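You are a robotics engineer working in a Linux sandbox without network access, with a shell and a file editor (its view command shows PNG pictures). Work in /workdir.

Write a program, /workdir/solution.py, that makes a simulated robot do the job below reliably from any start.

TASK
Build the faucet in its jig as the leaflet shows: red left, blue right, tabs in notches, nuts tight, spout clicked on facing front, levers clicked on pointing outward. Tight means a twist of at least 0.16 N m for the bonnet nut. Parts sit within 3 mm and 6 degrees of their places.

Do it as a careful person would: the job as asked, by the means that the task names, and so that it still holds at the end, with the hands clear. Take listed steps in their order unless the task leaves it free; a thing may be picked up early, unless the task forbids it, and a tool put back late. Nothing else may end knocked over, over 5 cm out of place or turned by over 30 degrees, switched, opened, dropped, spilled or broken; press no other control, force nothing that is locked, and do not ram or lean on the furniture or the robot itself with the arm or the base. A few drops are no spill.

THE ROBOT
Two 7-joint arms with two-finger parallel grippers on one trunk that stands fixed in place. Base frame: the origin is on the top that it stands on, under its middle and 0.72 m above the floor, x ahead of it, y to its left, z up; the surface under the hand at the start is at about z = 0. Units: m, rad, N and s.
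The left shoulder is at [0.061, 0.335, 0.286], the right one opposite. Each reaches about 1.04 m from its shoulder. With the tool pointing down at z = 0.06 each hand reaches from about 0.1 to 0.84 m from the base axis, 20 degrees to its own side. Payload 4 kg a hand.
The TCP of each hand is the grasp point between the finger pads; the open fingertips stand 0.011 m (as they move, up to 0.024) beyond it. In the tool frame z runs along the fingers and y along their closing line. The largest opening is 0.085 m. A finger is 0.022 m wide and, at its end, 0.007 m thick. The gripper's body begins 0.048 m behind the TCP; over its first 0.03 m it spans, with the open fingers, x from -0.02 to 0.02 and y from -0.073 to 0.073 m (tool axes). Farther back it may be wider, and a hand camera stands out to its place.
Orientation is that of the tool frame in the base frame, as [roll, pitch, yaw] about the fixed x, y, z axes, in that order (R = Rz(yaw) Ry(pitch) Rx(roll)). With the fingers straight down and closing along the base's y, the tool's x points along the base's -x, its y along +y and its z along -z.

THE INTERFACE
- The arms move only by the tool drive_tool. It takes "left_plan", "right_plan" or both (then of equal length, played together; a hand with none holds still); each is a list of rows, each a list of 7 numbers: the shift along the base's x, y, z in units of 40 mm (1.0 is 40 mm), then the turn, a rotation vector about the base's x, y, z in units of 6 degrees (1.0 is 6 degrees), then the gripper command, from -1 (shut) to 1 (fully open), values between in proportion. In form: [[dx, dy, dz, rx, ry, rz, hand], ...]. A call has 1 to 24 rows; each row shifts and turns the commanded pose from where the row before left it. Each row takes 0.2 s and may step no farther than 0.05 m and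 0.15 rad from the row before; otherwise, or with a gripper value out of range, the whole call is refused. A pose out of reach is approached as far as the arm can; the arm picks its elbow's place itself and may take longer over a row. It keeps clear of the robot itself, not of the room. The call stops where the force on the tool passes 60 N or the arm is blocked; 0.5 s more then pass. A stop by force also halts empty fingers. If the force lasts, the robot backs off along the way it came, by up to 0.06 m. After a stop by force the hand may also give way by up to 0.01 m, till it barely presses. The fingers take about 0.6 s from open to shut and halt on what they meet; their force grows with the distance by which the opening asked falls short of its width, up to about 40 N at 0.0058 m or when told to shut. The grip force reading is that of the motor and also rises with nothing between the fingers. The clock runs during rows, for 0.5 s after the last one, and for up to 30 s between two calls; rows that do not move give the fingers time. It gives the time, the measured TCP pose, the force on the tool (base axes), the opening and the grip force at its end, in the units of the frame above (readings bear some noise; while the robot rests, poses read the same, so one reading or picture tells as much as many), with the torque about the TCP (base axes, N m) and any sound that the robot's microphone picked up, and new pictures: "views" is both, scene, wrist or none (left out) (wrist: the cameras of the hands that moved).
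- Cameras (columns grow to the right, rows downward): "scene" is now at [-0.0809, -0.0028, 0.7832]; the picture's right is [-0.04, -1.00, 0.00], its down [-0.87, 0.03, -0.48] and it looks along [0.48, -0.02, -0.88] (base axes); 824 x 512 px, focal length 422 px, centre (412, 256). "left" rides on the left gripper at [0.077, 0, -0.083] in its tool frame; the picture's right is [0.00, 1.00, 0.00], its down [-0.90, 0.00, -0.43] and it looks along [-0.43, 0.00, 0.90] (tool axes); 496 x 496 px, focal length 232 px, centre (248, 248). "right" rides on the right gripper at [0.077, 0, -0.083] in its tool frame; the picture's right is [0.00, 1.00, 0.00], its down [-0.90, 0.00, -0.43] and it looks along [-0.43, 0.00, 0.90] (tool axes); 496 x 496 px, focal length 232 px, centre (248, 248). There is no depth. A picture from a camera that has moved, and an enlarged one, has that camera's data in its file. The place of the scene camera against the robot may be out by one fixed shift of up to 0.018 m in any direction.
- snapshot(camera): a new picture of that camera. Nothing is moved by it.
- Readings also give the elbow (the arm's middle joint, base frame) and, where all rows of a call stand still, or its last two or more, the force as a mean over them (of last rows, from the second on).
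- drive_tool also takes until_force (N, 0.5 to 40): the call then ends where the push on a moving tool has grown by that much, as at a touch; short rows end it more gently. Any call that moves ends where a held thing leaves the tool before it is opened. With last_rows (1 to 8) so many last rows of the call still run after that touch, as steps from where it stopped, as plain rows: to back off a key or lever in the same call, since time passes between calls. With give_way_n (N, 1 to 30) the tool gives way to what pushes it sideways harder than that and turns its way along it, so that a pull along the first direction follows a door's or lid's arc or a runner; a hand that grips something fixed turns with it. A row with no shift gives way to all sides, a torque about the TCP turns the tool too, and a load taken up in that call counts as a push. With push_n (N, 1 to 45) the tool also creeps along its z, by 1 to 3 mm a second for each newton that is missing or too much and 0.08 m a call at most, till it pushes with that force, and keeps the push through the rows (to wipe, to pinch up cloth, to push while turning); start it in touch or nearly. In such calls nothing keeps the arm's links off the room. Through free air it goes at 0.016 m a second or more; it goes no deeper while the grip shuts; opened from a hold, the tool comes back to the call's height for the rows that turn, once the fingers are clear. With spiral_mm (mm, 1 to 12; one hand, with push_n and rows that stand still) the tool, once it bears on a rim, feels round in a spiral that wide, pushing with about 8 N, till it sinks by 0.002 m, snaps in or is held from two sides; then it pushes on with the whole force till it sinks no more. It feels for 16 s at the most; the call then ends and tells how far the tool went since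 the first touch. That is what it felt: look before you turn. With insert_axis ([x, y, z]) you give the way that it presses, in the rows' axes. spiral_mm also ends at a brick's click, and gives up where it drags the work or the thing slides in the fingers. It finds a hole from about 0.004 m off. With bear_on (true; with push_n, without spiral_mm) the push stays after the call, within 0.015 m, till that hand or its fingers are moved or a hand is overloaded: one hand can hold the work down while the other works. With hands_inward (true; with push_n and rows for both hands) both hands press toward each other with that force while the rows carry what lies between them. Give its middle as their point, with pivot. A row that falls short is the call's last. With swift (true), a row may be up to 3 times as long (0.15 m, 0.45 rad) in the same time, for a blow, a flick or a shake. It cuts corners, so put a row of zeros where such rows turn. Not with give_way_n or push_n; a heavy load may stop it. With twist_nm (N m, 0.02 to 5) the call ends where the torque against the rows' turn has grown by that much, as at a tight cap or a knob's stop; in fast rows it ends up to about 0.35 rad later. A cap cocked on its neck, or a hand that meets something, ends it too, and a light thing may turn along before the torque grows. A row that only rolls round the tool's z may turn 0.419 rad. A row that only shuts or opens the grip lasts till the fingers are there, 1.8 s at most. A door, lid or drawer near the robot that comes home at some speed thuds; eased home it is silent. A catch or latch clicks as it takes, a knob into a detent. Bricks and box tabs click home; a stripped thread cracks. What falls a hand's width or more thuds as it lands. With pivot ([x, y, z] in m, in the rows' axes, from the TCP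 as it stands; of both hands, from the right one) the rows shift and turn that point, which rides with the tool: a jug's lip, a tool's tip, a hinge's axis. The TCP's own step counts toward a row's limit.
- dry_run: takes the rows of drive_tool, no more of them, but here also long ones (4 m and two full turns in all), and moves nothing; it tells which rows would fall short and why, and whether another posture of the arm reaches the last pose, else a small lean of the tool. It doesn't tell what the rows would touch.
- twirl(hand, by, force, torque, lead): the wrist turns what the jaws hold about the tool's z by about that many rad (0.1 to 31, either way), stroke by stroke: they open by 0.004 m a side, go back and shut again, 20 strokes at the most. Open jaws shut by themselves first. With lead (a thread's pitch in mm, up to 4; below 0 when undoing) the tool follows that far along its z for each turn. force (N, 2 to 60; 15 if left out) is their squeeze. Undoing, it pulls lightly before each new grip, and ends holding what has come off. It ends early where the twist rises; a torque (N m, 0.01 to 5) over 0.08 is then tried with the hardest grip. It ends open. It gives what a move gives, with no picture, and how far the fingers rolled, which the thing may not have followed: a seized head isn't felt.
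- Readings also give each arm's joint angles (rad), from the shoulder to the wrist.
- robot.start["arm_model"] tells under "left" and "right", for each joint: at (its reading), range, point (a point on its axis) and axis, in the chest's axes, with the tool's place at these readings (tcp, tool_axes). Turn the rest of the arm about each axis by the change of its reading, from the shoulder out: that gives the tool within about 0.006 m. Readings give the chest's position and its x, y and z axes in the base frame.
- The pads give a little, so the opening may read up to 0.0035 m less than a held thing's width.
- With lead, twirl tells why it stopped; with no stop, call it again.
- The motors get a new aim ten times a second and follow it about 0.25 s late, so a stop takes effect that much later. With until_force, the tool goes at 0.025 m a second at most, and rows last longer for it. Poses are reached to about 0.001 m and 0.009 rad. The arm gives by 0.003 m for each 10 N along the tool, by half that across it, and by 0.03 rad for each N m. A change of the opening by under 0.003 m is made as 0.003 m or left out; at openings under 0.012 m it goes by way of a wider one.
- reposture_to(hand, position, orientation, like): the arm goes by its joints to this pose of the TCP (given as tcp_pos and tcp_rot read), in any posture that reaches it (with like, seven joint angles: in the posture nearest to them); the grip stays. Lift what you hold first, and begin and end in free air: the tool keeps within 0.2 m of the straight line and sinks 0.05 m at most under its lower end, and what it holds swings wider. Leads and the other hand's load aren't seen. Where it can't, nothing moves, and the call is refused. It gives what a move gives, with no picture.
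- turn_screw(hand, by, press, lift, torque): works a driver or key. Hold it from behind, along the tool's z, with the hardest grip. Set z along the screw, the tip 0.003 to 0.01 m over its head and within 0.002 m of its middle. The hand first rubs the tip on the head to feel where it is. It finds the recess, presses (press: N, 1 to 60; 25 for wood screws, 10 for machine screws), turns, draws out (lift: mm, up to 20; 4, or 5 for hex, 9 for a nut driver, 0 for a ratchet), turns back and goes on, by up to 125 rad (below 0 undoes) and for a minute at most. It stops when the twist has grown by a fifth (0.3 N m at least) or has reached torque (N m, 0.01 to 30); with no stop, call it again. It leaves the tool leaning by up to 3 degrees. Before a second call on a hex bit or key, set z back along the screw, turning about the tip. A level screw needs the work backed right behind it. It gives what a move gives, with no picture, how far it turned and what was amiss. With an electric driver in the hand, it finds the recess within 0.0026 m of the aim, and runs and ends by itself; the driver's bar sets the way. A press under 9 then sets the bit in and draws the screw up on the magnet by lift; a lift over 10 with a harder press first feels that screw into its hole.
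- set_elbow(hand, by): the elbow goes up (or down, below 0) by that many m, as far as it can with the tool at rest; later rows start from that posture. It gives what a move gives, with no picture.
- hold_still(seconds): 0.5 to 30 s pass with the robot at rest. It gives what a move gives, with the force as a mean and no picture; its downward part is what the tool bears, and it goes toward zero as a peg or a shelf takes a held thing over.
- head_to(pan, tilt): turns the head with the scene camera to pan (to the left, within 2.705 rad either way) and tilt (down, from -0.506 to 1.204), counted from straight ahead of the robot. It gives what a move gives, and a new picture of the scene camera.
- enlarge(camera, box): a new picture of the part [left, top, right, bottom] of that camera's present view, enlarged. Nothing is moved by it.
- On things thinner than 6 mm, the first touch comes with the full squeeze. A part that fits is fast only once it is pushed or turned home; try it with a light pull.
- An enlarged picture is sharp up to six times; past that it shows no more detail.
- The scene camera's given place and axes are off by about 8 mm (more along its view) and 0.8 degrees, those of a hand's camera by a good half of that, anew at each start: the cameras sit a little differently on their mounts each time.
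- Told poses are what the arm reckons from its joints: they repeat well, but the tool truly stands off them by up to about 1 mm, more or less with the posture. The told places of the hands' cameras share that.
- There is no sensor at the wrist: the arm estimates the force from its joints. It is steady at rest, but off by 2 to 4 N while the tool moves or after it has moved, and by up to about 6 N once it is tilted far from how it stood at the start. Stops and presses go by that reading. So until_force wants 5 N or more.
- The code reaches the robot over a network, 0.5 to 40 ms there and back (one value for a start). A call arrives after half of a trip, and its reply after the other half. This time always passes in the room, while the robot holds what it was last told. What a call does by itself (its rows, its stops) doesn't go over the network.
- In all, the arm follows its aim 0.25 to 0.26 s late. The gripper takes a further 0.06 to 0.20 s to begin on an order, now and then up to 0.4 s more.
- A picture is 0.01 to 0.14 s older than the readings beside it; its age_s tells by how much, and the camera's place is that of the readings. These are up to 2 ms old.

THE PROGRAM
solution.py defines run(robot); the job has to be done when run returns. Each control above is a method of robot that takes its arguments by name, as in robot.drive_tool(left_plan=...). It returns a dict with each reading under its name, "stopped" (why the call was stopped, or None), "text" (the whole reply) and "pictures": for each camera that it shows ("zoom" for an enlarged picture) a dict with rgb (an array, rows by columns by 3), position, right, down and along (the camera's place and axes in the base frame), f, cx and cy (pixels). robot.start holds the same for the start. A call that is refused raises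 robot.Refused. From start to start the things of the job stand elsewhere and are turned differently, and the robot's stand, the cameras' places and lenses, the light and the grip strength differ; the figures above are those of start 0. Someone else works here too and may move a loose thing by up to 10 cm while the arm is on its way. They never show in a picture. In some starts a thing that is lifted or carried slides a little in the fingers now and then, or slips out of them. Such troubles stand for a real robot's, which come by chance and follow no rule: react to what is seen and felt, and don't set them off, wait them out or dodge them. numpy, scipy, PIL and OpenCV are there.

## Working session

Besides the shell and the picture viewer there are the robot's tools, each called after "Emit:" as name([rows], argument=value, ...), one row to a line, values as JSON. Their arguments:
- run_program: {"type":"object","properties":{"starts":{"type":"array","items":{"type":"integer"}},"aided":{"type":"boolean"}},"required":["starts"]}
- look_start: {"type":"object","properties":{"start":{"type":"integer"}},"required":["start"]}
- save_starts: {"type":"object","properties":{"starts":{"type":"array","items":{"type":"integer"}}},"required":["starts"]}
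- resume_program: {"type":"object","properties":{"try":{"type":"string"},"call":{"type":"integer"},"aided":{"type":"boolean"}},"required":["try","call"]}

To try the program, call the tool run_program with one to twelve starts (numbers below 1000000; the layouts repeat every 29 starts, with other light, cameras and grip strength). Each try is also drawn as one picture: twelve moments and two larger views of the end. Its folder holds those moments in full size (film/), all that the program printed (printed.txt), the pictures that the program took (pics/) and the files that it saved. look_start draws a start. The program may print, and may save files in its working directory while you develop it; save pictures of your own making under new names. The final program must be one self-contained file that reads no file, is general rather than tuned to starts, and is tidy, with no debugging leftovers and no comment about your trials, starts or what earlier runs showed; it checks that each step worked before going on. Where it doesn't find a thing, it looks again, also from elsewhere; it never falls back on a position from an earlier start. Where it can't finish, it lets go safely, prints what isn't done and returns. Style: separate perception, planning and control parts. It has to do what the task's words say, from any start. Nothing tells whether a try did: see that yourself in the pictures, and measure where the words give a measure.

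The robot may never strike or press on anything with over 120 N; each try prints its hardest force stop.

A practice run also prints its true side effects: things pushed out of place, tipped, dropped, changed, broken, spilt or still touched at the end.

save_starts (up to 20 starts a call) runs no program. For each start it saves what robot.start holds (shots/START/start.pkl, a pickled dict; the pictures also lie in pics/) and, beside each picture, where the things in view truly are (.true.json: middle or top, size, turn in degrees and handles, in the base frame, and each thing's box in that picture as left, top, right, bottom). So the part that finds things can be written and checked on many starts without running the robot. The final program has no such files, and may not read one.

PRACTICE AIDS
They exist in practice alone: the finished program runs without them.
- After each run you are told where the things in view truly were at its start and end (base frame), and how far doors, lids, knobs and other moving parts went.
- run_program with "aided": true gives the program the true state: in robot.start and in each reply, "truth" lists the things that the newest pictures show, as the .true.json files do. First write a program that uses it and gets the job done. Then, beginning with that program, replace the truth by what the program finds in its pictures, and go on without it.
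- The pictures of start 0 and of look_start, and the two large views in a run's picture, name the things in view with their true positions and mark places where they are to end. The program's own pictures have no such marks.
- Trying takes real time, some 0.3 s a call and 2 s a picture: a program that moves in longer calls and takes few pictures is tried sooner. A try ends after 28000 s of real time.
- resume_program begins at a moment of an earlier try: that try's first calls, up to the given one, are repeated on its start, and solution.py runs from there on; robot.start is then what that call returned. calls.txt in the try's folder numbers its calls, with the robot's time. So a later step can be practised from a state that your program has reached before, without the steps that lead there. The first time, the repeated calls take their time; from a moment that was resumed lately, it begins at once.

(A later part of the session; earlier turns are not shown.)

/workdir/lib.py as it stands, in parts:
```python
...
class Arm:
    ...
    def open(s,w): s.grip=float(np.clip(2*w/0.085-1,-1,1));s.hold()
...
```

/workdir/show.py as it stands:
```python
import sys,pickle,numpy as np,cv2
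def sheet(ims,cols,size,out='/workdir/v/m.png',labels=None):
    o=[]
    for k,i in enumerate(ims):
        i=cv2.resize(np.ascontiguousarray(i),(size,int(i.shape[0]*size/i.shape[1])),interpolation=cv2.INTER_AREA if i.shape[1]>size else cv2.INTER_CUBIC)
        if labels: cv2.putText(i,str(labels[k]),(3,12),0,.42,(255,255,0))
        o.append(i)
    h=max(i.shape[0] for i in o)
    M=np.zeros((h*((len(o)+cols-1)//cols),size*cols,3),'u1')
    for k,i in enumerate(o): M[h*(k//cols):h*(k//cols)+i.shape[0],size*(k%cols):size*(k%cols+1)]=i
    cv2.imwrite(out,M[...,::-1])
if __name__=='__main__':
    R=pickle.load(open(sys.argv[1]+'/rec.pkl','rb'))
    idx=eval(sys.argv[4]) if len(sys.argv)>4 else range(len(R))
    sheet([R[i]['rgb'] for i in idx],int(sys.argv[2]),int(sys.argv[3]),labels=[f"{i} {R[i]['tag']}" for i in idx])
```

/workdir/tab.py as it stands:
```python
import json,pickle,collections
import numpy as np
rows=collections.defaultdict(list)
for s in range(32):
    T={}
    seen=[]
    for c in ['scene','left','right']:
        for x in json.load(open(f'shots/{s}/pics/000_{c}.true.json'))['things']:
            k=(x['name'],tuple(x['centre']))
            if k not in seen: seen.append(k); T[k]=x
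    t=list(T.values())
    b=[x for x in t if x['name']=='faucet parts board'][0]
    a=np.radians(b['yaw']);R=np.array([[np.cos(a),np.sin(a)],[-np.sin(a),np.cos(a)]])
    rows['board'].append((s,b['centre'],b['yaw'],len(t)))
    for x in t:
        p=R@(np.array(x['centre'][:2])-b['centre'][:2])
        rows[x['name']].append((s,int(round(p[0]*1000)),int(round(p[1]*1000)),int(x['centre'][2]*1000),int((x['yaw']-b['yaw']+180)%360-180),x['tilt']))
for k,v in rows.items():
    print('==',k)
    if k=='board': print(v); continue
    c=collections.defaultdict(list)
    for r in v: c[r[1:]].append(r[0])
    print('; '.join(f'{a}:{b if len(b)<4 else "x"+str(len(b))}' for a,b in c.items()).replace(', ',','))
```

View /workdir/v/a.png

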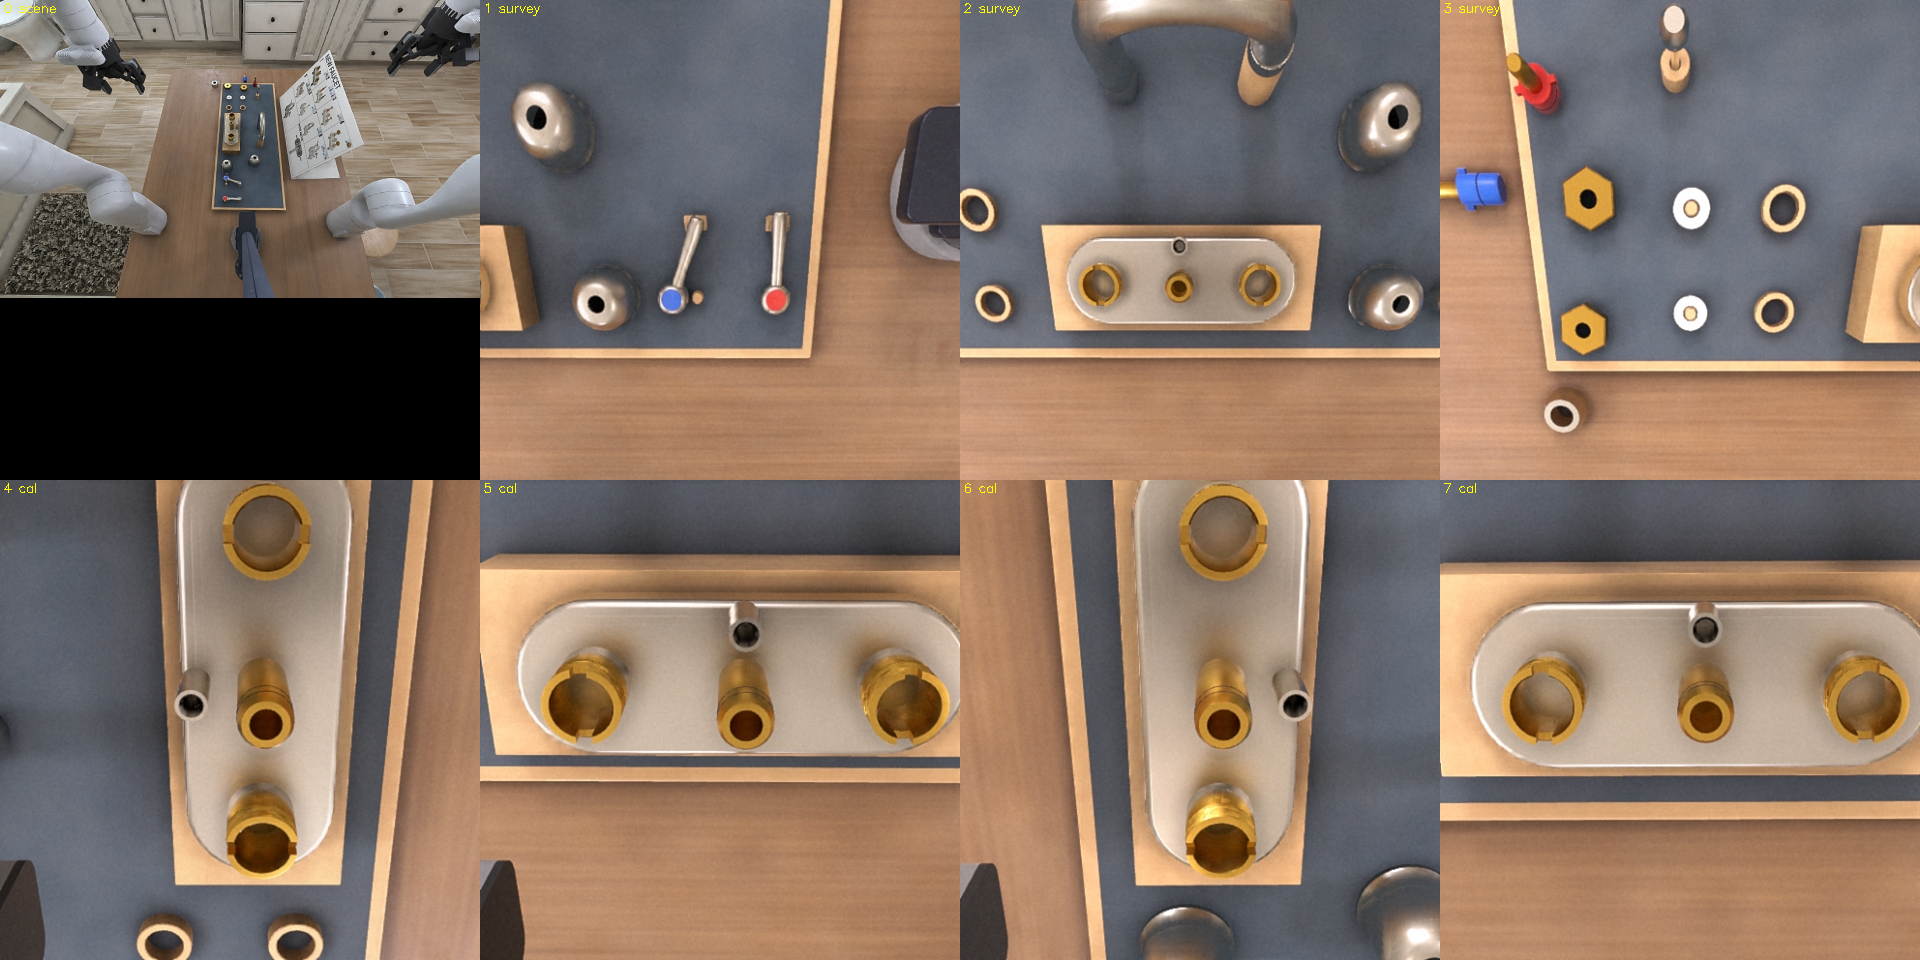

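View /workdir/v/m.png

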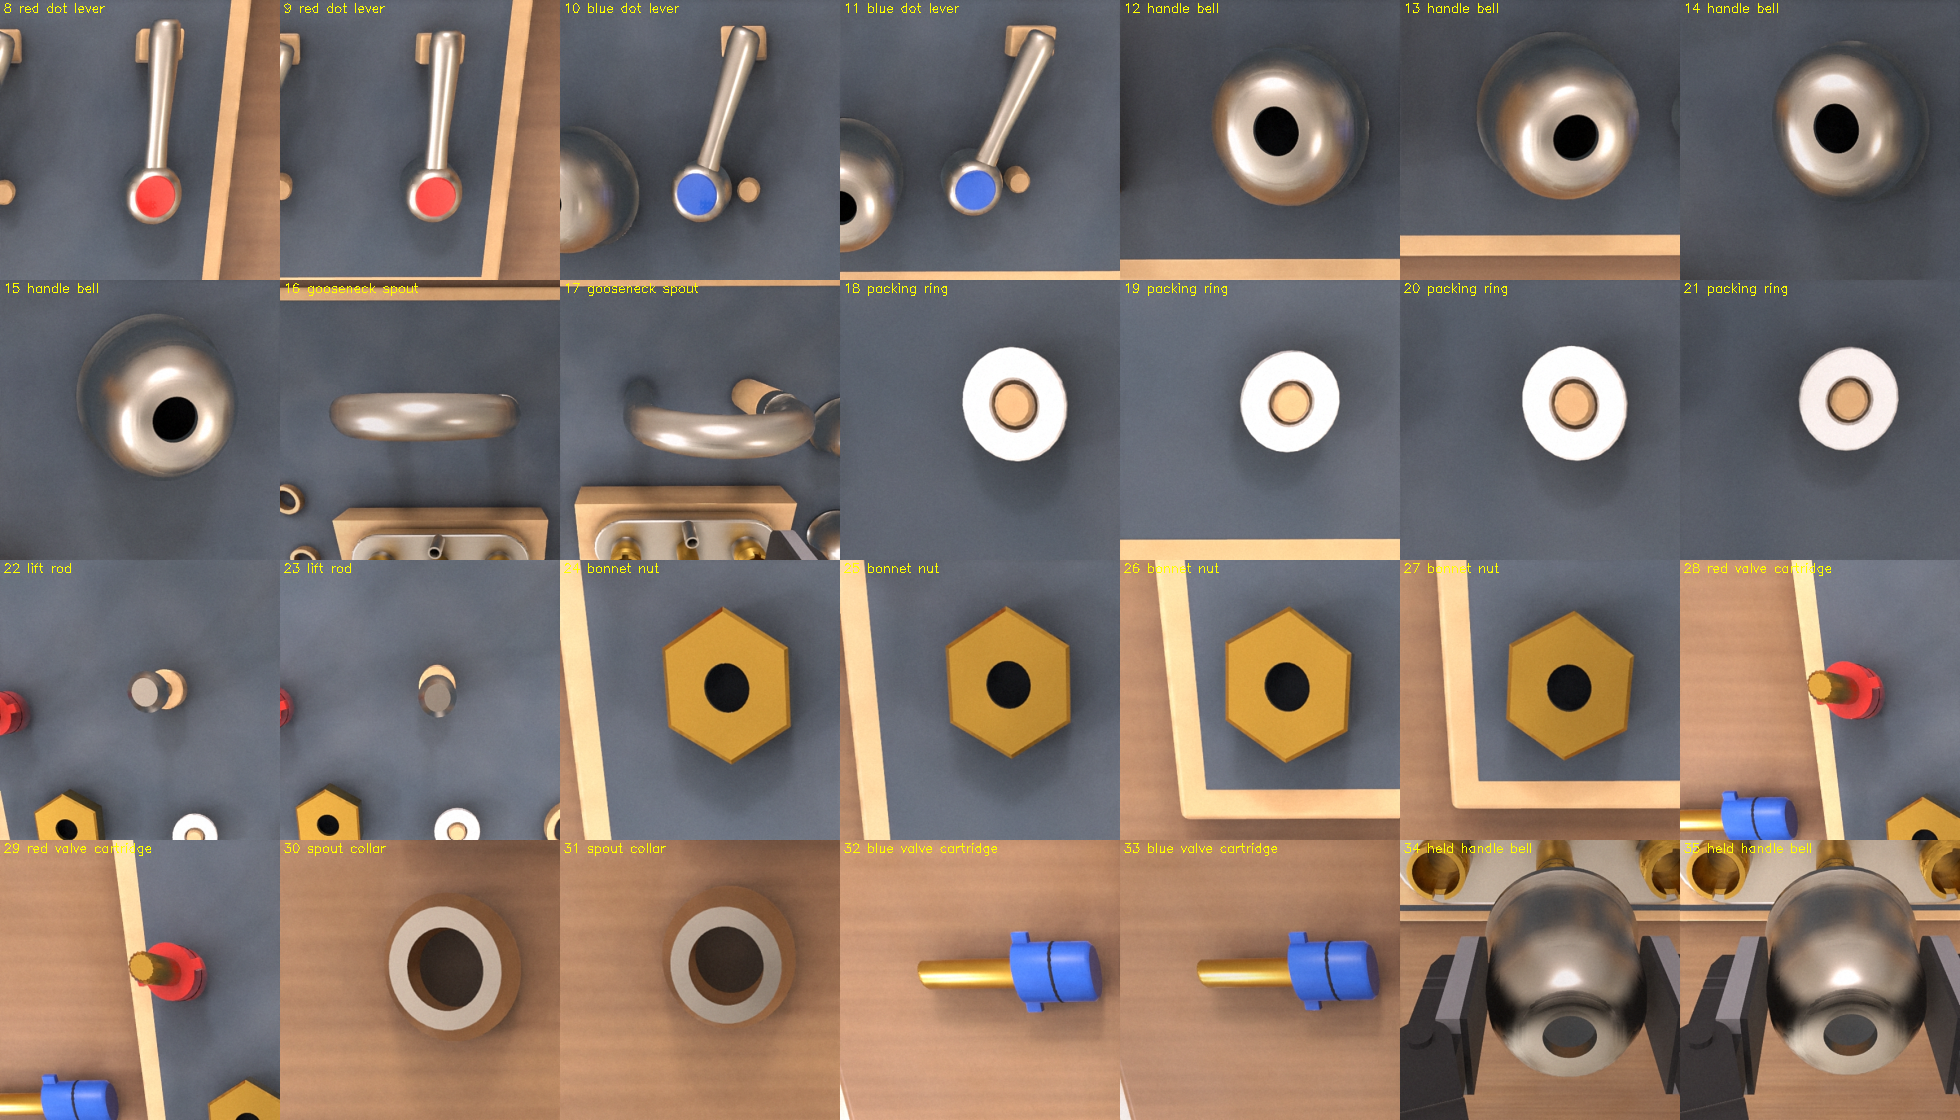

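```bash
cd /workdir; cat > /tmp/s.py <<'E'
import sys;sys.path.insert(0,'/workdir')
from show import *
ims=[];lab=[]
for s in (0,3,7,11,13,19,24):
    R=pickle.load(open(f'runs/018_start{s}/rec.pkl','rb'))
    for i in (1,2,3): ims.append(R[i]['rgb']);lab.append(f'{s}:{i}')
    print(s,R[0]['f'],R[0]['position'],R[1]['f'],R[1]['cx'],R[1]['cy'],R[1]['rgb'].shape)
sheet(ims,6,330,labels=lab)
print(R[0].keys());print(R[0]['truth'])
E
python /tmp/s.py
```

```text
0 422.5 [-7.950e-02  1.000e-04  7.844e-01] 463.7 248.0 468.0 (496, 496, 3)
3 388.5 [-7.950e-02  1.000e-04  7.843e-01] 463.7 248.0 468.0 (496, 496, 3)
7 356.1 [-7.930e-02  1.000e-04  7.845e-01] 463.7 248.0 468.0 (496, 496, 3)
11 379.5 [-0.0794  0.      0.7845] 463.7 248.0 468.0 (496, 496, 3)
13 347.3 [-7.940e-02 -2.000e-04  7.844e-01] 463.7 248.0 468.0 (496, 496, 3)
19 355.1 [-0.0796 -0.      0.7843] 463.7 248.0 468.0 (496, 496, 3)
24 390.0 [-0.0795  0.      0.7844] 463.7 248.0 468.0 (496, 496, 3)
dict_keys(['position', 'right', 'down', 'along', 'f', 'cx', 'cy', 'age_s', 'rgb', 'tag', 'truth'])
[{'name': 'red valve cartridge', 'centre': [0.249, -0.203, 0.009], 'size': [0.018, 0.024, 0.06], 'yaw': 148.0, 'tilt': 90, 'foot_top_z': [-0.005, 0.023]}, {'name': 'packing ring', 'centre': [0.17, -0.082, 0.022], 'size': [0.023, 0.023, 0.004], 'yaw': 0.0, 'tilt': 0, 'foot_top_z': [0.02, 0.024]}, {'name': 'handle bell', 'centre': [0.6, -0.15, 0.029], 'size': [0.047, 0.047, 0.046], 'yaw': -133.0, 'tilt': 17, 'foot_top_z': [-0.003, 0.061]}, {'name': 'blue valve cartridge', 'centre': [0.284, -0.179, 0.009], 'size': [0.018, 0.024, 0.06], 'yaw': -163.0, 'tilt': 90, 'foot_top_z': [-0.006, 0.024]}, {'name': 'packing ring', 'centre': [0.17, -0.017, 0.022], 'size': [0.023, 0.023, 0.004], 'yaw': 0.0, 'tilt': 0, 'foot_top_z': [0.02, 0.024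]}, {'name': 'handle bell', 'centre': [0.56, 0.043, 0.035], 'size': [0.047, 0.047, 0.046], 'yaw': -104.0, 'tilt': 0, 'foot_top_z': [0.012, 0.058]}, {'name': 'spout collar', 'centre': [0.236, -0.137, 0.019], 'size': [0.034, 0.032, 0.022], 'yaw': -176.0, 'tilt': 35, 'foot_top_z': [-0.001, 0.038]}, {'name': 'lift rod', 'centre': [0.16, 0.053, 0.051], 'size': [0.014, 0.014, 0.078], 'yaw': 0.0, 'tilt': 0, 'foot_top_z': [0.012, 0.09]}, {'name': 'bonnet nut', 'centre': [0.105, -0.082, 0.02], 'size': [0.031, 0.036, 0.016], 'yaw': 0.0, 'tilt': 0, 'foot_top_z': [0.012, 0.028]}, {'name': 'red dot lever', 'centre': [0.665, -0.053, 0.024], 'size': [0.071, 0.023, 0.024], 'yaw': -90.0, 'tilt': 0, 'foot_top_z': [0.012, 0.037]}, {'name': 'bonnet nut', 'centre': [0.118, 0.005, 0.02], 'size': [0.031, 0.036, 0.016], 'yaw': -112.0, 'tilt': 0, 'foot_top_z': [0.012, 0.028]}, {'name': 'blue dot lever', 'centre': [0.605, -0.053, 0.024], 'size': [0.071, 0.023, 0.024], 'yaw': 90.0, 'tilt': 0, 'foot_top_z': [0.012, 0.037]}, {'name': 'gooseneck spout', 'centre': [0.385, 0.058, 0.082], 'size': [0.024, 0.117, 0.141], 'yaw': 90.0, 'tilt': 0, 'foot_top_z': [0.012, 0.153]}, {'name': 'leaflet', 'centre': [0.417, 0.27, 0.133], 'size': [0.42, 0.193, 0.265], 'yaw': 2.0, 'tilt': 0, 'foot_top_z': [0.0, 0.265]}, {'name': 'faucet body', 'centre': [0.38, -0.062, 0.06], 'size': [0.158, 0.056, 0.088], 'yaw': 0.0, 'tilt': 0, 'foot_top_z': [0.016, 0.104]}]
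```

View /workdir/v/m.png

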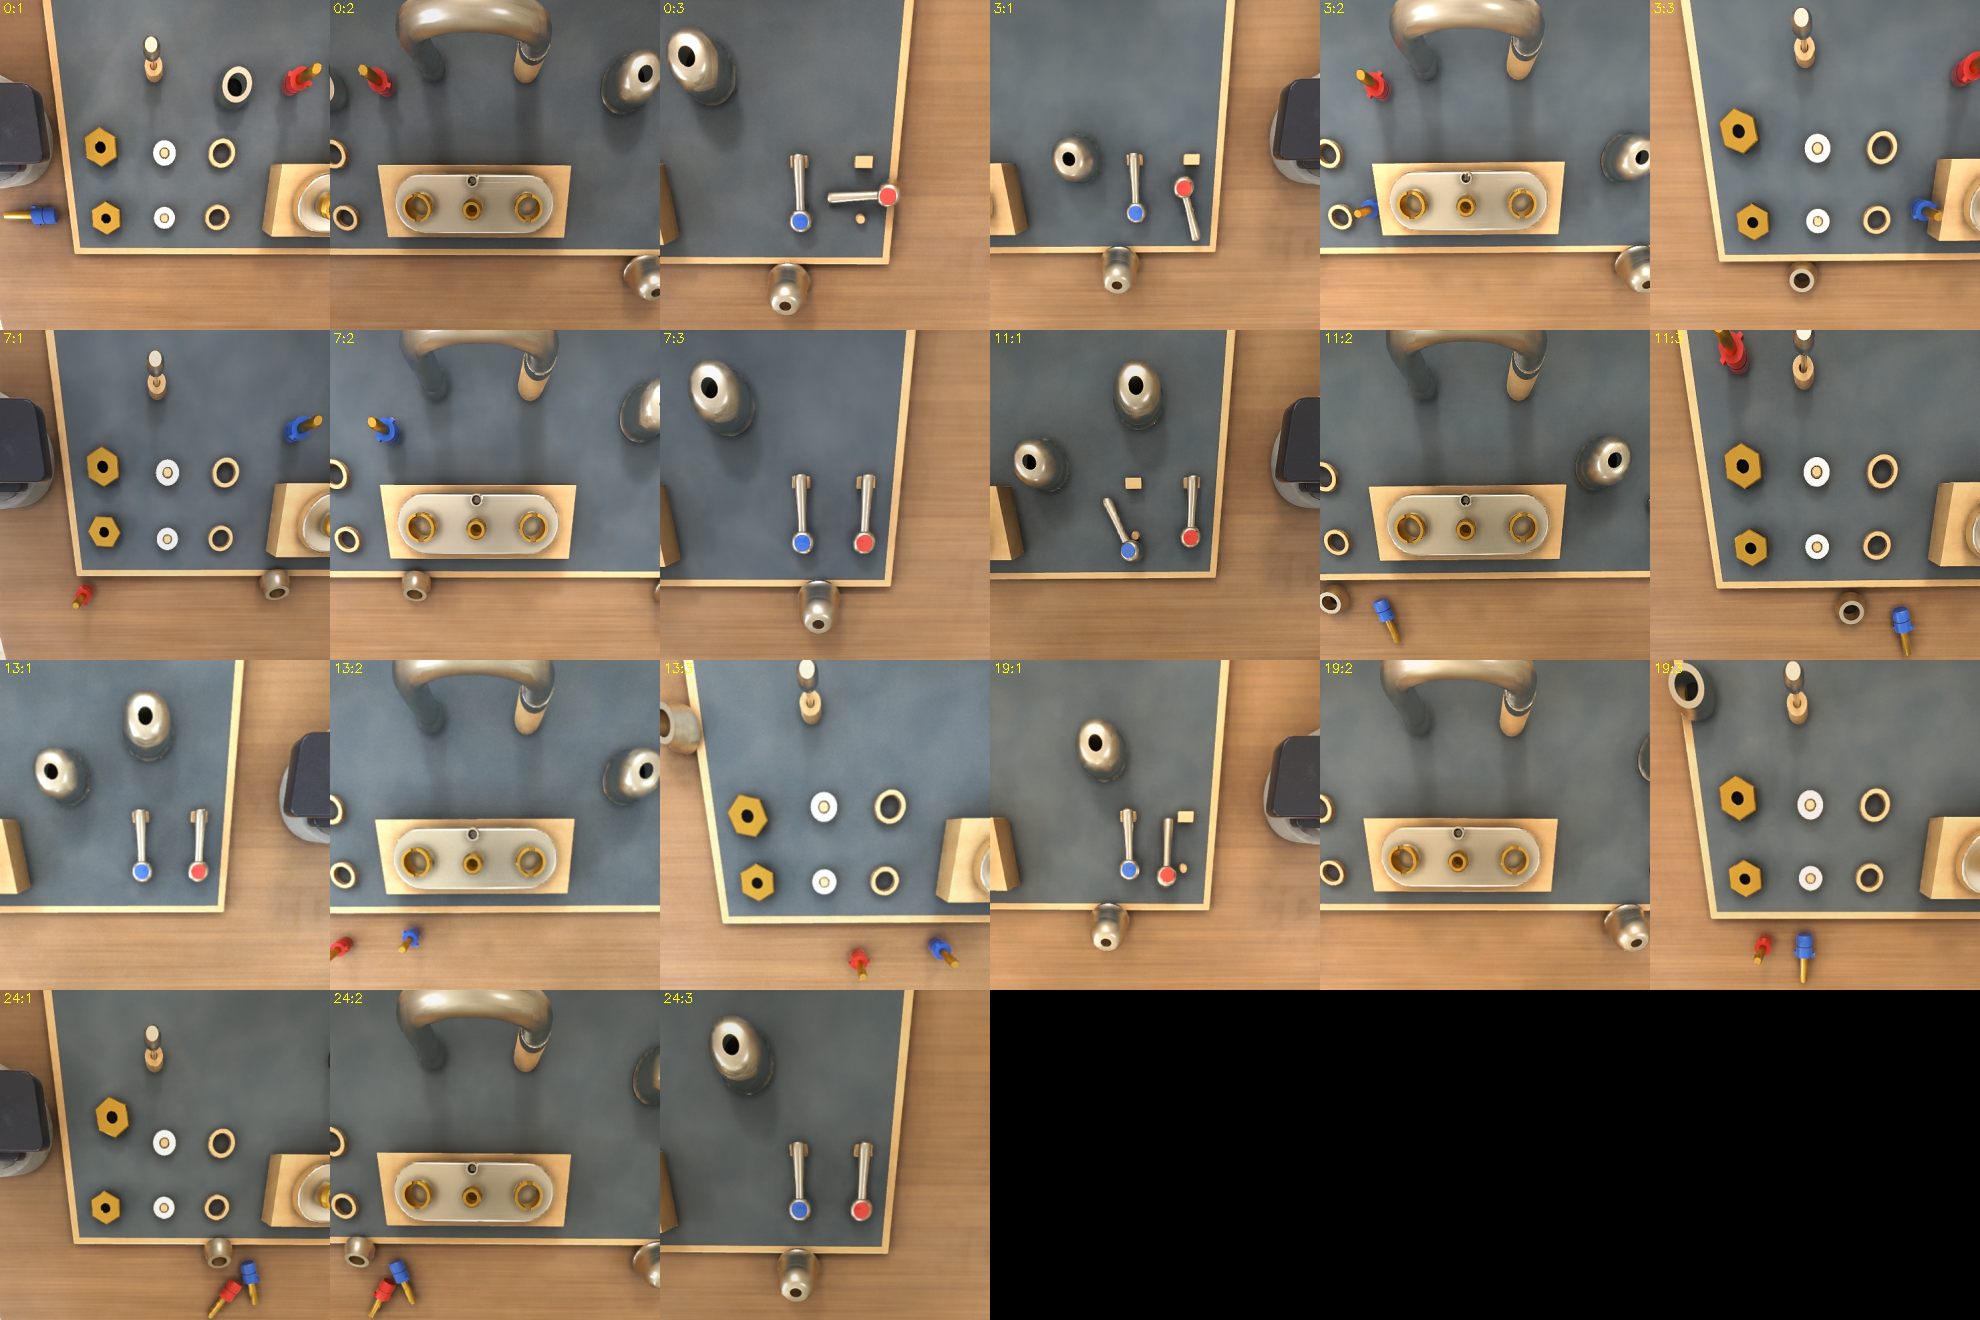

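```bash
cd /workdir; python tab.py | grep -v -A0 '^$' | awk '/== (board|leaflet|packing|lift|goose|faucet)/{skip=2} skip>0{skip--;next} {print}'; python - <<'E'
import pickle,numpy as np
s=pickle.load(open('/workdir/shots/0/start.pkl','rb'))
print(s.keys());print(s['arm_model'])
E
```

```text
== red valve cartridge
(-87,35,42,-111,0):[0,29]; (-247,-120,42,155,0):[1,30]; (-175,42,42,-59,0):[2,31]; (-85,31,42,143,0):[3]; (-278,39,42,-42,0):[4]; (-121,-128,42,116,0):[5]; (-280,-183,30,-50,0):[6]; (-311,-155,30,5,0):[7]; (-299,-167,30,145,0):[8]; (-92,-157,30,-34,0):[9]; (-298,35,42,-76,0):[10]; (-273,56,42,-46,0):[11]; (-126,-95,42,-159,0):[12]; (-172,-176,30,98,0):[13]; (-73,-160,30,151,0):[14]; (-124,-26,42,-10,0):[15]; (-95,-157,30,-22,0):[16]; (-305,-183,30,-65,0):[17]; (-44,-10,42,-131,0):[18]; (-263,-164,30,-12,0):[19]; (-311,-171,30,151,0):[20]; (-124,-175,30,143,0):[21]; (-303,39,42,-39,0):[22]; (-48,-3,42,-16,0):[23]; (-131,-211,9,148,90):[24]; (-261,-160,30,140,0):[25]; (-31,2,42,-15,0):[26]; (-188,-145,30,139,0):[27]; (-91,-8,42,154,0):[28]
== handle bell
(208,-162,28,-123,16):[0,29]; (148,36,35,171,0):[0,29]; (155,-85,35,0,0):x9; (155,0,35,0,0):x4; (227,26,35,-33,0):[2,31]; (202,-155,29,-4,19):[3]; (165,-32,35,106,0):[3]; (126,-10,35,143,0):[4]; (227,18,35,167,0):[4]; (236,-165,23,-77,0):[5]; (180,19,35,69,0):[5]; (212,-187,23,-172,0):[6]; (229,18,35,94,0):[6]; (240,-156,29,157,19):[7]; (162,28,35,-120,0):[7]; (232,-150,31,-77,25):[8]; (230,38,35,-83,0):[8]; (243,28,35,-154,0):[9]; (142,-10,35,-80,0):[9]; (132,23,35,-89,0):[10]; (232,38,35,-123,0):[11]; (134,-16,35,-79,0):[11]; (191,26,35,26,0):[12]; (231,-162,23,28,0):[12]; (151,2,35,107,0):[13]; (234,40,35,27,0):[13]; (242,30,35,98,0):[14]; (101,26,35,-177,0):[14]; (231,-174,23,143,0):[15]; (162,19,35,-170,0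):[15]; (227,-172,23,104,0):[16]; (211,-181,23,27,0):[17]; (145,1,35,-3,0):[17]; (170,-30,35,112,0):[18]; (238,-163,23,-138,0):[18]; (198,-155,29,-112,19):[19]; (201,23,35,-151,0):[19]; (202,-180,23,-70,0):[20]; (147,31,35,-86,0):[20]; (125,4,35,154,0):[21]; (120,17,35,-177,0):[22]; (220,-158,29,-133,17):[24]; (180,35,35,-104,0):[24]; (203,-184,23,99,0):[25]; (137,-16,35,-167,0):[25]; (210,-150,30,49,24):[26]; (220,39,35,127,0):[26]; (134,23,35,-52,0):[27]; (245,-157,29,-83,18):[27]; (243,37,35,-43,0):[28]
== blue valve cartridge
(-366,-90,9,-90,90):[0,29]; (-144,-178,30,-74,0):[1,30]; (-156,-175,30,-176,0):[2,31]; (-108,-79,42,121,0):[3]; (-101,58,42,27,0):[4]; (-170,-120,42,-30,0):[5]; (-107,-41,42,-132,0):[6]; (-86,11,42,136,0):[7]; (-233,-173,30,-69,0):[8]; (-295,31,42,-137,0):[9]; (-365,-13,9,91,90):[10]; (-109,-190,9,16,90):[11]; (-108,-178,30,1,0):[12]; (-83,-163,30,-140,0):[13]; (-133,-57,42,-9,0):[14]; (-364,9,9,97,90):[15]; (-105,-10,42,-47,0):[16]; (-83,-184,30,33,0):[17]; (-112,37,42,20,0):[18]; (-218,-184,9,-2,90):[19]; (-40,5,42,62,0):[20]; (-172,20,42,105,0):[21]; (-139,22,42,63,0):[22]; (-104,15,42,15,0):[23]; (-96,-187,9,-163,90):[24]; (-38,7,42,15,0):[25]; (-112,-106,42,83,0):[26]; (-229,-185,30,92,0):[27]; (-274,46,42,-49,0):[28]
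== spout collar
(-143,31,23,-84,0):[0,29]; (-118,25,23,-74,0):[1,30]; (-297,50,23,-139,0):[2,31]; (-228,-154,11,112,0):[3]; (-124,-74,23,-104,0):[4]; (-92,0,23,-121,0):[5]; (-142,-166,11,147,0):[6]; (-79,-145,19,-154,35):[7]; (-111,-20,23,169,0):[8]; (-150,45,23,0,0):[9]; (-310,-168,11,-140,0):[10]; (-173,-160,11,-28,0):[11]; (-120,-24,23,51,0):[12]; (-333,34,17,-122,28):[13]; (-77,5,23,159,0):[14]; (-104,-167,11,18,0):[15]; (-148,-176,11,-89,0):[16]; (-139,-163,11,-113,0):[17]; (-333,-62,18,-19,29):[18]; (-305,55,23,-41,0):[19]; (-97,11,23,18,0):[20]; (-215,-176,11,-102,0):[21]; (-152,-185,11,52,0):[22]; (-208,-180,11,-144,0):[23]; (-144,-145,19,-176,35):[24]; (-124,-153,11,-125,0):[25]; (-87,-153,11,125,0):[26]; (-76,-2,23,-14,0):[27]; (-113,-147,18,166,29):[28]
== bonnet nut
(-275,-90,20,0,0):x20; (-275,-20,20,0,0):x23; (-293,-99,20,-161,0):[1,30]; (-282,-74,20,32,0):[2,31]; (-280,-11,20,-112,0):[3]; (-273,-37,20,-23,0):[6]; (-279,-82,20,27,0):[7]; (-286,-101,20,-125,0):[10]; (-286,-7,20,-145,0):[12]; (-278,-32,20,79,0):[13]; (-276,-39,20,-79,0):[14]; (-288,-92,20,115,0):[15]; (-287,-99,20,32,0):[16]; (-268,0,20,-123,0):[16]; (-280,-79,20,1,0):[17]; (-288,-17,20,-132,0):[17]; (-259,-109,20,-147,0):[20]; (-291,-104,20,141,0):[22]; (-262,-3,20,-112,0):[24]; (-257,-75,20,160,0):[25]; (-256,-16,20,-174,0):[28]
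== red dot lever
(287,-62,20,4,18):[0,29]; (285,-61,24,-90,0):x23; (283,-82,23,107,6):[3]; (289,-71,20,149,18):[8]; (314,-62,16,-176,31):[9]; (284,-74,20,43,18):[15]; (266,-70,20,-91,18):[19]; (298,-84,20,146,19):[20]; (309,-59,17,168,27):[23]
== blue dot lever
(225,-61,24,90,0):x29; (215,-63,24,69,0):[10]; (210,-79,20,115,18):[11]; (225,-79,21,138,13):[22]
dict_keys(['stopped', 'text', 'time_s', 'left_tcp_pos', 'left_tcp_rot', 'left_ft_force', 'left_wrist_torque', 'left_opening', 'left_grip_force', 'left_joint angles', 'left_elbow', 'right_tcp_pos', 'right_tcp_rot', 'right_ft_force', 'right_wrist_torque', 'right_opening', 'right_grip_force', 'right_joint angles', 'right_elbow', 'chest position', 'chest axes', 'head pan, tilt', 'pictures', 'arm_model'])
{'left': {'at': [0.27925, 0.1679, -0.42621, 1.5242, 0.06964, 1.46416, 2.43491], 'range': [[-3.05433, 3.05433], [-2.19911, 2.19911], [-3.05433, 3.05433], [0.03491, 2.53073], [-3.05433, 3.05433], [-2.04204, 2.04204], [-3.05433, 3.05433]], 'point': [[0.06, 0.33, -0.1283], [0.0615, 0.3352, 0.0], [0.097, 0.3316, 0.2075], [0.1267, 0.3171, 0.4153], [0.2801, 0.1775, 0.3937], [0.36, 0.1089, 0.3824], [0.36, 0.1087, 0.215]], 'axis': [[0.0, 0.0, -1.0], [0.2757, 0.9613, 0.0], [0.1606, -0.046, 0.986], [0.6428, 0.7629, -0.0691], [0.7556, -0.6463, -0.1061], [0.65, 0.7599, 0.0001], [0.0003, -0.0002, -1.0]], 'slides': [False, False, False, False, False, False, False], 'tcp': [0.36, 0.1087, 0.0729], 'tool_axes': [[-1.0, 0.0008, -0.0003], [0.0008, 1.0, -0.0002], [0.0003, -0.0002, -1.0]]}, 'right': {'at': [-0.49183, 0.52116, -1.15471, 1.39609, 0.47281, 1.5228, 2.50717], 'range': [[-3.05433, 3.05433], [-2.19911, 2.19911], [-3.05433, 3.05433], [0.03491, 2.53073], [-3.05433, 3.05433], [-2.04204, 2.04204], [-3.05433, 3.05433]], 'point': [[0.06, -0.33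, -0.1283], [0.0575, -0.3347, 0.0], [0.1468, -0.3898, 0.1825], [0.2359, -0.4346, 0.3678], [0.4006, -0.307, 0.3609], [0.4859, -0.2444, 0.3558], [0.4858, -0.2441, 0.1884]], 'axis': [[0.0, 0.0, 1.0], [0.4723, 0.8814, 0.0], [-0.4389, 0.2352, -0.8672], [-0.5083, 0.7309, 0.4554], [-0.806, -0.59, 0.0474], [-0.5907, 0.8069, 0.0006], [-0.0001, -0.0009, 1.0]], 'slides': [False, False, False, False, False, False, False], 'tcp': [0.4858, -0.2439, 0.0463], 'tool_axes': [[-1.0, 0.0026, -0.0001], [0.0026, 1.0, 0.0009], [0.0001, 0.0009, -1.0]]}}
```

```bash
cd /workdir; df -h . | tail -1; mkdir -p src; cat > src/a_geometry.py <<'E'
"""Assemble a two-handle faucet in its jig.

Lengths are in mm, angles in degrees, poses are 4 x 4 matrices in the base frame.
The parts of this file: geometry, the kit's shapes, perception, planning, control.
"""
import functools
import itertools
from dataclasses import dataclass

import cv2
import numpy as np
from scipy.spatial.transform import Rotation

cv2.setNumThreads(1)

# ======================================================================================
# Geometry
# ======================================================================================

UP = np.array([0.0, 0.0, 1.0])


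def shift(x=0.0, y=0.0, z=0.0):
    pose = np.eye(4)
    pose[:3, 3] = x, y, z
    return pose


def turn(x=0.0, y=0.0, z=0.0):
    """The pose that only rotates, by this rotation vector."""
    pose = np.eye(4)
    pose[:3, :3] = cv2.Rodrigues(np.radians([x, y, z], dtype=float))[0]
    return pose


def inverse(pose):
    return np.linalg.inv(pose)


def apply(pose, points):
    return np.asarray(points) @ pose[:3, :3].T + pose[:3, 3]


def placed(pose, position):
    """The same attitude at another position."""
    pose = pose.copy()
    pose[:3, 3] = position
    return pose


def rotation_vector(pose):
    return Rotation.from_matrix(pose[:3, :3]).as_rotvec(degrees=True)


def unit(vectors):
    return vectors / np.maximum(np.linalg.norm(vectors, axis=-1, keepdims=True), 1e-9)


def dot(a, b):
    return np.einsum('...i,...i->...', a, b)


def angle_between(a, b):
    return np.degrees(np.arccos(np.clip(dot(unit(a), unit(b)), -1, 1)))


def heading(vector):
    return np.degrees(np.arctan2(vector[..., 1], vector[..., 0]))


def wrap(angle, period=360.0):
    return (angle + period / 2) % period - period / 2


def ramp(value, zero, one):
    return np.clip((value - zero) / (one - zero), 0, 1)


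# Materials, as the cameras tell them apart.
PLAIN, RED, BLUE, BRASS, WHITE, DARK, STEEL, MAT, WOOD = range(9)


class Solid:
    """A profile swept round the z axis: round or with flat sides, and stretched along x.

    The profile lists (radius, z) counterclockwise. A third entry changes the material from
    that corner on. With `half`, only the side y > 0 is there.
    """

    def __init__(self, profile, material=PLAIN, sides=0, stretch=0.0, half=False, step=1.5):
        self.sides, self.stretch, self.half = sides, stretch, half
        corners, materials = [], []
        for corner in profile:
            material = corner[2] if len(corner) > 2 else material
            corners.append(corner[:2])
            materials.append(material)
        self.corners = np.array(corners, float)
        self._tabulate_distance()
        self._mesh(materials, step)

    def _tabulate_distance(self):
        low, high = self.corners.min(0), self.corners.max(0)
        self.cell = max(0.2, (high - low).max() / 300)
        self.origin = np.array([-2.0, low[1] - 6])
        width, height = ((high + 6 - self.origin) / self.cell).astype(int)
        outline = self.corners - [5, 0] * (self.corners[:, :1] == 0)
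        inside = np.zeros((height, width), np.uint8)
        cv2.fillPoly(inside, [np.round((outline - self.origin) / self.cell * 16).astype(np.int32)],
                     1, shift=4)
        depth, gap = (cv2.distanceTransform(m, cv2.DIST_L2, 5) for m in (inside, 1 - inside))
        self.table = (gap - np.maximum(depth - 1, 0)) * self.cell

    def _ring(self, step):
        """Vertices round the axis, as core + radius * mitre."""
        radius = self.corners[:, 0].max()
        count = self.sides or 4 * max(5, round(np.pi * radius / step / 2))
        angles = (np.arange(count + 1) + 0.5) * 2 * np.pi / count
        if self.half:
            angles = np.linspace(0, np.pi, count // 2 + 1)
        mitre = np.c_[np.cos(angles), np.sin(angles)] / (np.cos(np.pi / count) if self.sides else 1)
        core = np.sign(mitre) * [self.stretch, 0]
        lengths = np.linalg.norm(np.diff(core + radius * mitre, axis=0), axis=1)
        return subdivide(np.c_[core, mitre], np.round(lengths / step))[0]

    def _mesh(self, materials, step):
        corners = self.corners if self.corners[0, 0] == 0 else np.r_[self.corners, self.corners[:1]]
        lengths = np.linalg.norm(np.diff(corners, axis=0), axis=1)
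        stations, segment = subdivide(corners, np.round(lengths / step))
        ring = self._ring(step)
        grid = np.zeros((len(stations), len(ring), 3))
        grid[..., :2] = ring[:, :2] + np.maximum(stations[:, 0, None, None], 0.01) * ring[:, 2:]
        grid[..., 2] = stations[:, 1, None]
        self.grid = grid
        self.centres = (grid[1:, 1:] + grid[1:, :-1] + grid[:-1, 1:] + grid[:-1, :-1]) / 4
        self.areas = np.cross(grid[1:, 1:] - grid[:-1, :-1], grid[1:, :-1] - grid[:-1, 1:]) / 2
        self.materials = np.repeat(np.array(materials)[segment, None], len(ring) - 1, axis=1)

    def edges(self):
        """Mesh edges: middle, vector, and the normal and material of the face on each side."""
        faces = np.dstack([unit(self.areas), self.materials])
        first = int(self.corners[0, 0] == 0)
        groups = [(self.grid[:-1, :-1], self.grid[:-1, 1:], np.roll(faces, 1, 0), np.s_[first:]),
                  (self.grid[:-1, :-1], self.grid[1:, :-1], np.roll(faces, 1, 1), np.s_[:, int(self.half):])]
        rows = np.concatenate([np.dstack([(a + b) / 2, b - a, faces, other])[keep].reshape(-1, 14)
                               for a, b, other, keep in groups])
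        return rows[np.abs(rows[:, 6:10] - rows[:, 10:14]).max(1) > 1e-3]

    def distance(self, points):
        """Signed distance of points from the surface."""
        x, y = np.abs(points[:, 0]) - self.stretch, np.abs(points[:, 1])
        if self.sides == 4:
            radius = np.maximum(x, y)
        elif self.sides == 6:
            radius = np.maximum(x, 0.5 * x + 0.866 * y)
        else:
            radius = np.hypot(np.maximum(x, 0), y)
        u, v = (radius - self.origin[0]) / self.cell, (points[:, 2] - self.origin[1]) / self.cell
        height, width = self.table.shape
        uc, vc = np.minimum(u, width - 1), np.clip(v, 0, height - 1)
        distance = self.table[(vc + 0.5).astype(int), (uc + 0.5).astype(int)]
        distance = distance + np.hypot(u - uc, v - vc) * self.cell
        return np.maximum(distance, -points[:, 1]) if self.half else distance


def subdivide(rows, pieces):
    """Split each step between rows into so many pieces; also tell each piece's step."""
    pieces = np.maximum(pieces, 1).astype(int)
    step = np.repeat(np.arange(len(pieces)), pieces)
    share = np.concatenate([np.arange(n) / n for n in pieces])[:, None]
    return np.r_[rows[step] * (1 - share) + rows[step + 1] * share, rows[-1:]], step


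def lathe(profile, material=PLAIN, at=np.eye(4), **options):
    return Solid(profile, material, **options), at


def post(radius, low, high, material=PLAIN, at=np.eye(4), **options):
    return lathe([(0, low), (radius, low), (radius, high), (0, high)], material, at, **options)


def box(x, y, z, material=PLAIN, at=np.eye(4), **options):
    """A box between the given pairs of bounds."""
    half_x, half_y = (x[1] - x[0]) / 2, (y[1] - y[0]) / 2
    frame = at @ shift(np.mean(x), np.mean(y)) @ turn(z=90 * (half_y > half_x))
    return post(min(half_x, half_y), *z, material, frame, sides=4, stretch=abs(half_x - half_y), **options)


class Shape:
    """Solids joined into one rigid thing."""

    def __init__(self, *pieces):
        self.pieces = pieces
        self.inverses = [inverse(frame) for _, frame in pieces]
        self.clouds = [apply(frame, solid.grid.reshape(-1, 3)) for solid, frame in pieces]
        self.bounds = np.array([[cloud.min(0), cloud.max(0)] for cloud in self.clouds])
        self.low, self.high = self.bounds[:, 0].min(0), self.bounds[:, 1].max(0)
        self.middle = (self.low + self.high) / 2
        self.radius = max(np.linalg.norm(cloud - self.middle, axis=1).max() for cloud in self.clouds)

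    def distance(self, points, limit=15.0):
        """Signed distance of points from the surface, up to a limit."""
        result = np.full(len(points), limit)
        x, y, z = np.ascontiguousarray(points.T)
        for (solid, _), back, (low, high) in zip(self.pieces, self.inverses, self.bounds):
            low, high = low - limit, high + limit
            near = np.flatnonzero((x > low[0]) & (x < high[0]) & (y > low[1]) & (y < high[1])
                                  & (z > low[2]) & (z < high[2]))
            if len(near):
                result[near] = np.minimum(result[near], solid.distance(apply(back, points[near])))
        return result

    def hides(self, points, eye):
        """Which points have some of this shape between them and the eye."""
        rays = unit(eye - points)
        along = dot(self.middle - points, rays)
        half = np.sqrt(np.maximum(self.radius ** 2 - dot(self.middle - points, self.middle - points)
                                  + along ** 2, 0))
        start = np.maximum(along - half, 0) + 0.8
        end = np.minimum(along + half, np.linalg.norm(eye - points, axis=1) - 30)
        hidden = np.zeros(len(points), bool)
        todo = np.flatnonzero(start < end)
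        if len(todo):
            count = int(min((end - start)[todo].max() / 2, 40)) + 2
            reach = start[todo, None] + (end - start)[todo, None] * np.linspace(0, 1, count) ** 1.3
            samples = points[todo, None] + reach[..., None] * rays[todo, None]
            hidden[todo] = self.distance(samples.reshape(-1, 3), 0.0).reshape(-1, count).min(1) < -0.15
        return hidden

    def _exposed(self, rows_of, vectors):
        """Rows of all solids (a point, then vectors), less those inside another solid."""
        kept = []
        for index, (solid, frame) in enumerate(self.pieces):
            rows = rows_of(solid)
            rows[:, :3] = apply(frame, rows[:, :3])
            for k in vectors:
                rows[:, k:k + 3] = rows[:, k:k + 3] @ frame[:3, :3].T
            for other, back in enumerate(self.inverses):
                if other != index:
                    rows = rows[self.pieces[other][0].distance(apply(back, rows[:, :3])) > (other > index) * 0.01 - 0.1 * (other < index)]
            kept.append(rows)
        return np.concatenate(kept)

    @functools.cached_property
    def edges(self):
        return self._exposed(Solid.edges, (3, 6, 10))

    @functools.cached_property
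    def creases(self):
        edges = self.edges
        return (dot(edges[:, 6:9], edges[:, 10:13]) < 0.8) | (edges[:, 9] != edges[:, 13])

    @functools.cached_property
    def faces(self):
        """Mesh faces: middle, area vector and material."""
        return self._exposed(lambda s: np.dstack([s.centres, s.areas, s.materials]).reshape(-1, 7), (3,))

    @functools.cached_property
    def points(self):
        """Points spread over the surface, some 3 mm apart at least."""
        cloud = np.concatenate(self.clouds)
        return cloud[np.unique(np.round(cloud / 3), axis=0, return_index=True)[1]]


@dataclass(eq=False)
class Thing:
    shape: Shape
    pose: np.ndarray

    @property
    def middle(self):
        return apply(self.pose, self.shape.middle)

    @property
    def points(self):
        return apply(self.pose, self.shape.points)

    def distance(self, points, limit=15.0):
        return self.shape.distance(apply(inverse(self.pose), points), limit)

    def hides(self, points, eye):
        back = inverse(self.pose)
        return self.shape.hides(apply(back, points), apply(back, eye))
E
python show.py runs/018_start0 6 330 '[i for i in range(8,35)]'; cp v/m.png v/a.png; python - <<'E'
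import pickle
for r in ('008','009','010','012','015'):
    R=pickle.load(open(f'/workdir/runs/{r}_start1/rec.pkl','rb'));print(r,[(i,z['tag']) for i,z in enumerate(R)])
E
```

```text
/dev/vda        252G  1.8G   80G   3% /
008 [(0, 'cal'), (1, 'cal'), (2, 'cal'), (3, 'cal'), (4, 'cal'), (5, 'cal'), (6, 'cal'), (7, 'cal'), (8, 'cal'), (9, 'cart'), (10, 'seat'), (11, 'spigot'), (12, 'spout'), (13, 'guide'), (14, 'nut'), (15, 'ring'), (16, 'rod'), (17, 'collar'), (18, 'holder'), (19, 'bell'), (20, 'lever')]
009 [(0, 'cart'), (1, 'cart over'), (2, 'seated'), (3, 'cart'), (4, 'cart over'), (5, 'seated'), (6, 'ring'), (7, 'ring over'), (8, 'seated'), (9, 'ring'), (10, 'ring over'), (11, 'seated'), (12, 'nut'), (13, 'nut over')]
010 [(0, 'seated'), (1, 'nut'), (2, 'nut')]
012 [(0, 'nuts'), (1, 'bell'), (2, 'bell'), (3, 'collar'), (4, 'collar'), (5, 'nuts')]
015 [(0, 'rod'), (1, 'spout'), (2, 'spout'), (3, 'spout'), (4, 'spout'), (5, 'blue'), (6, 'red'), (7, 'all')]
```

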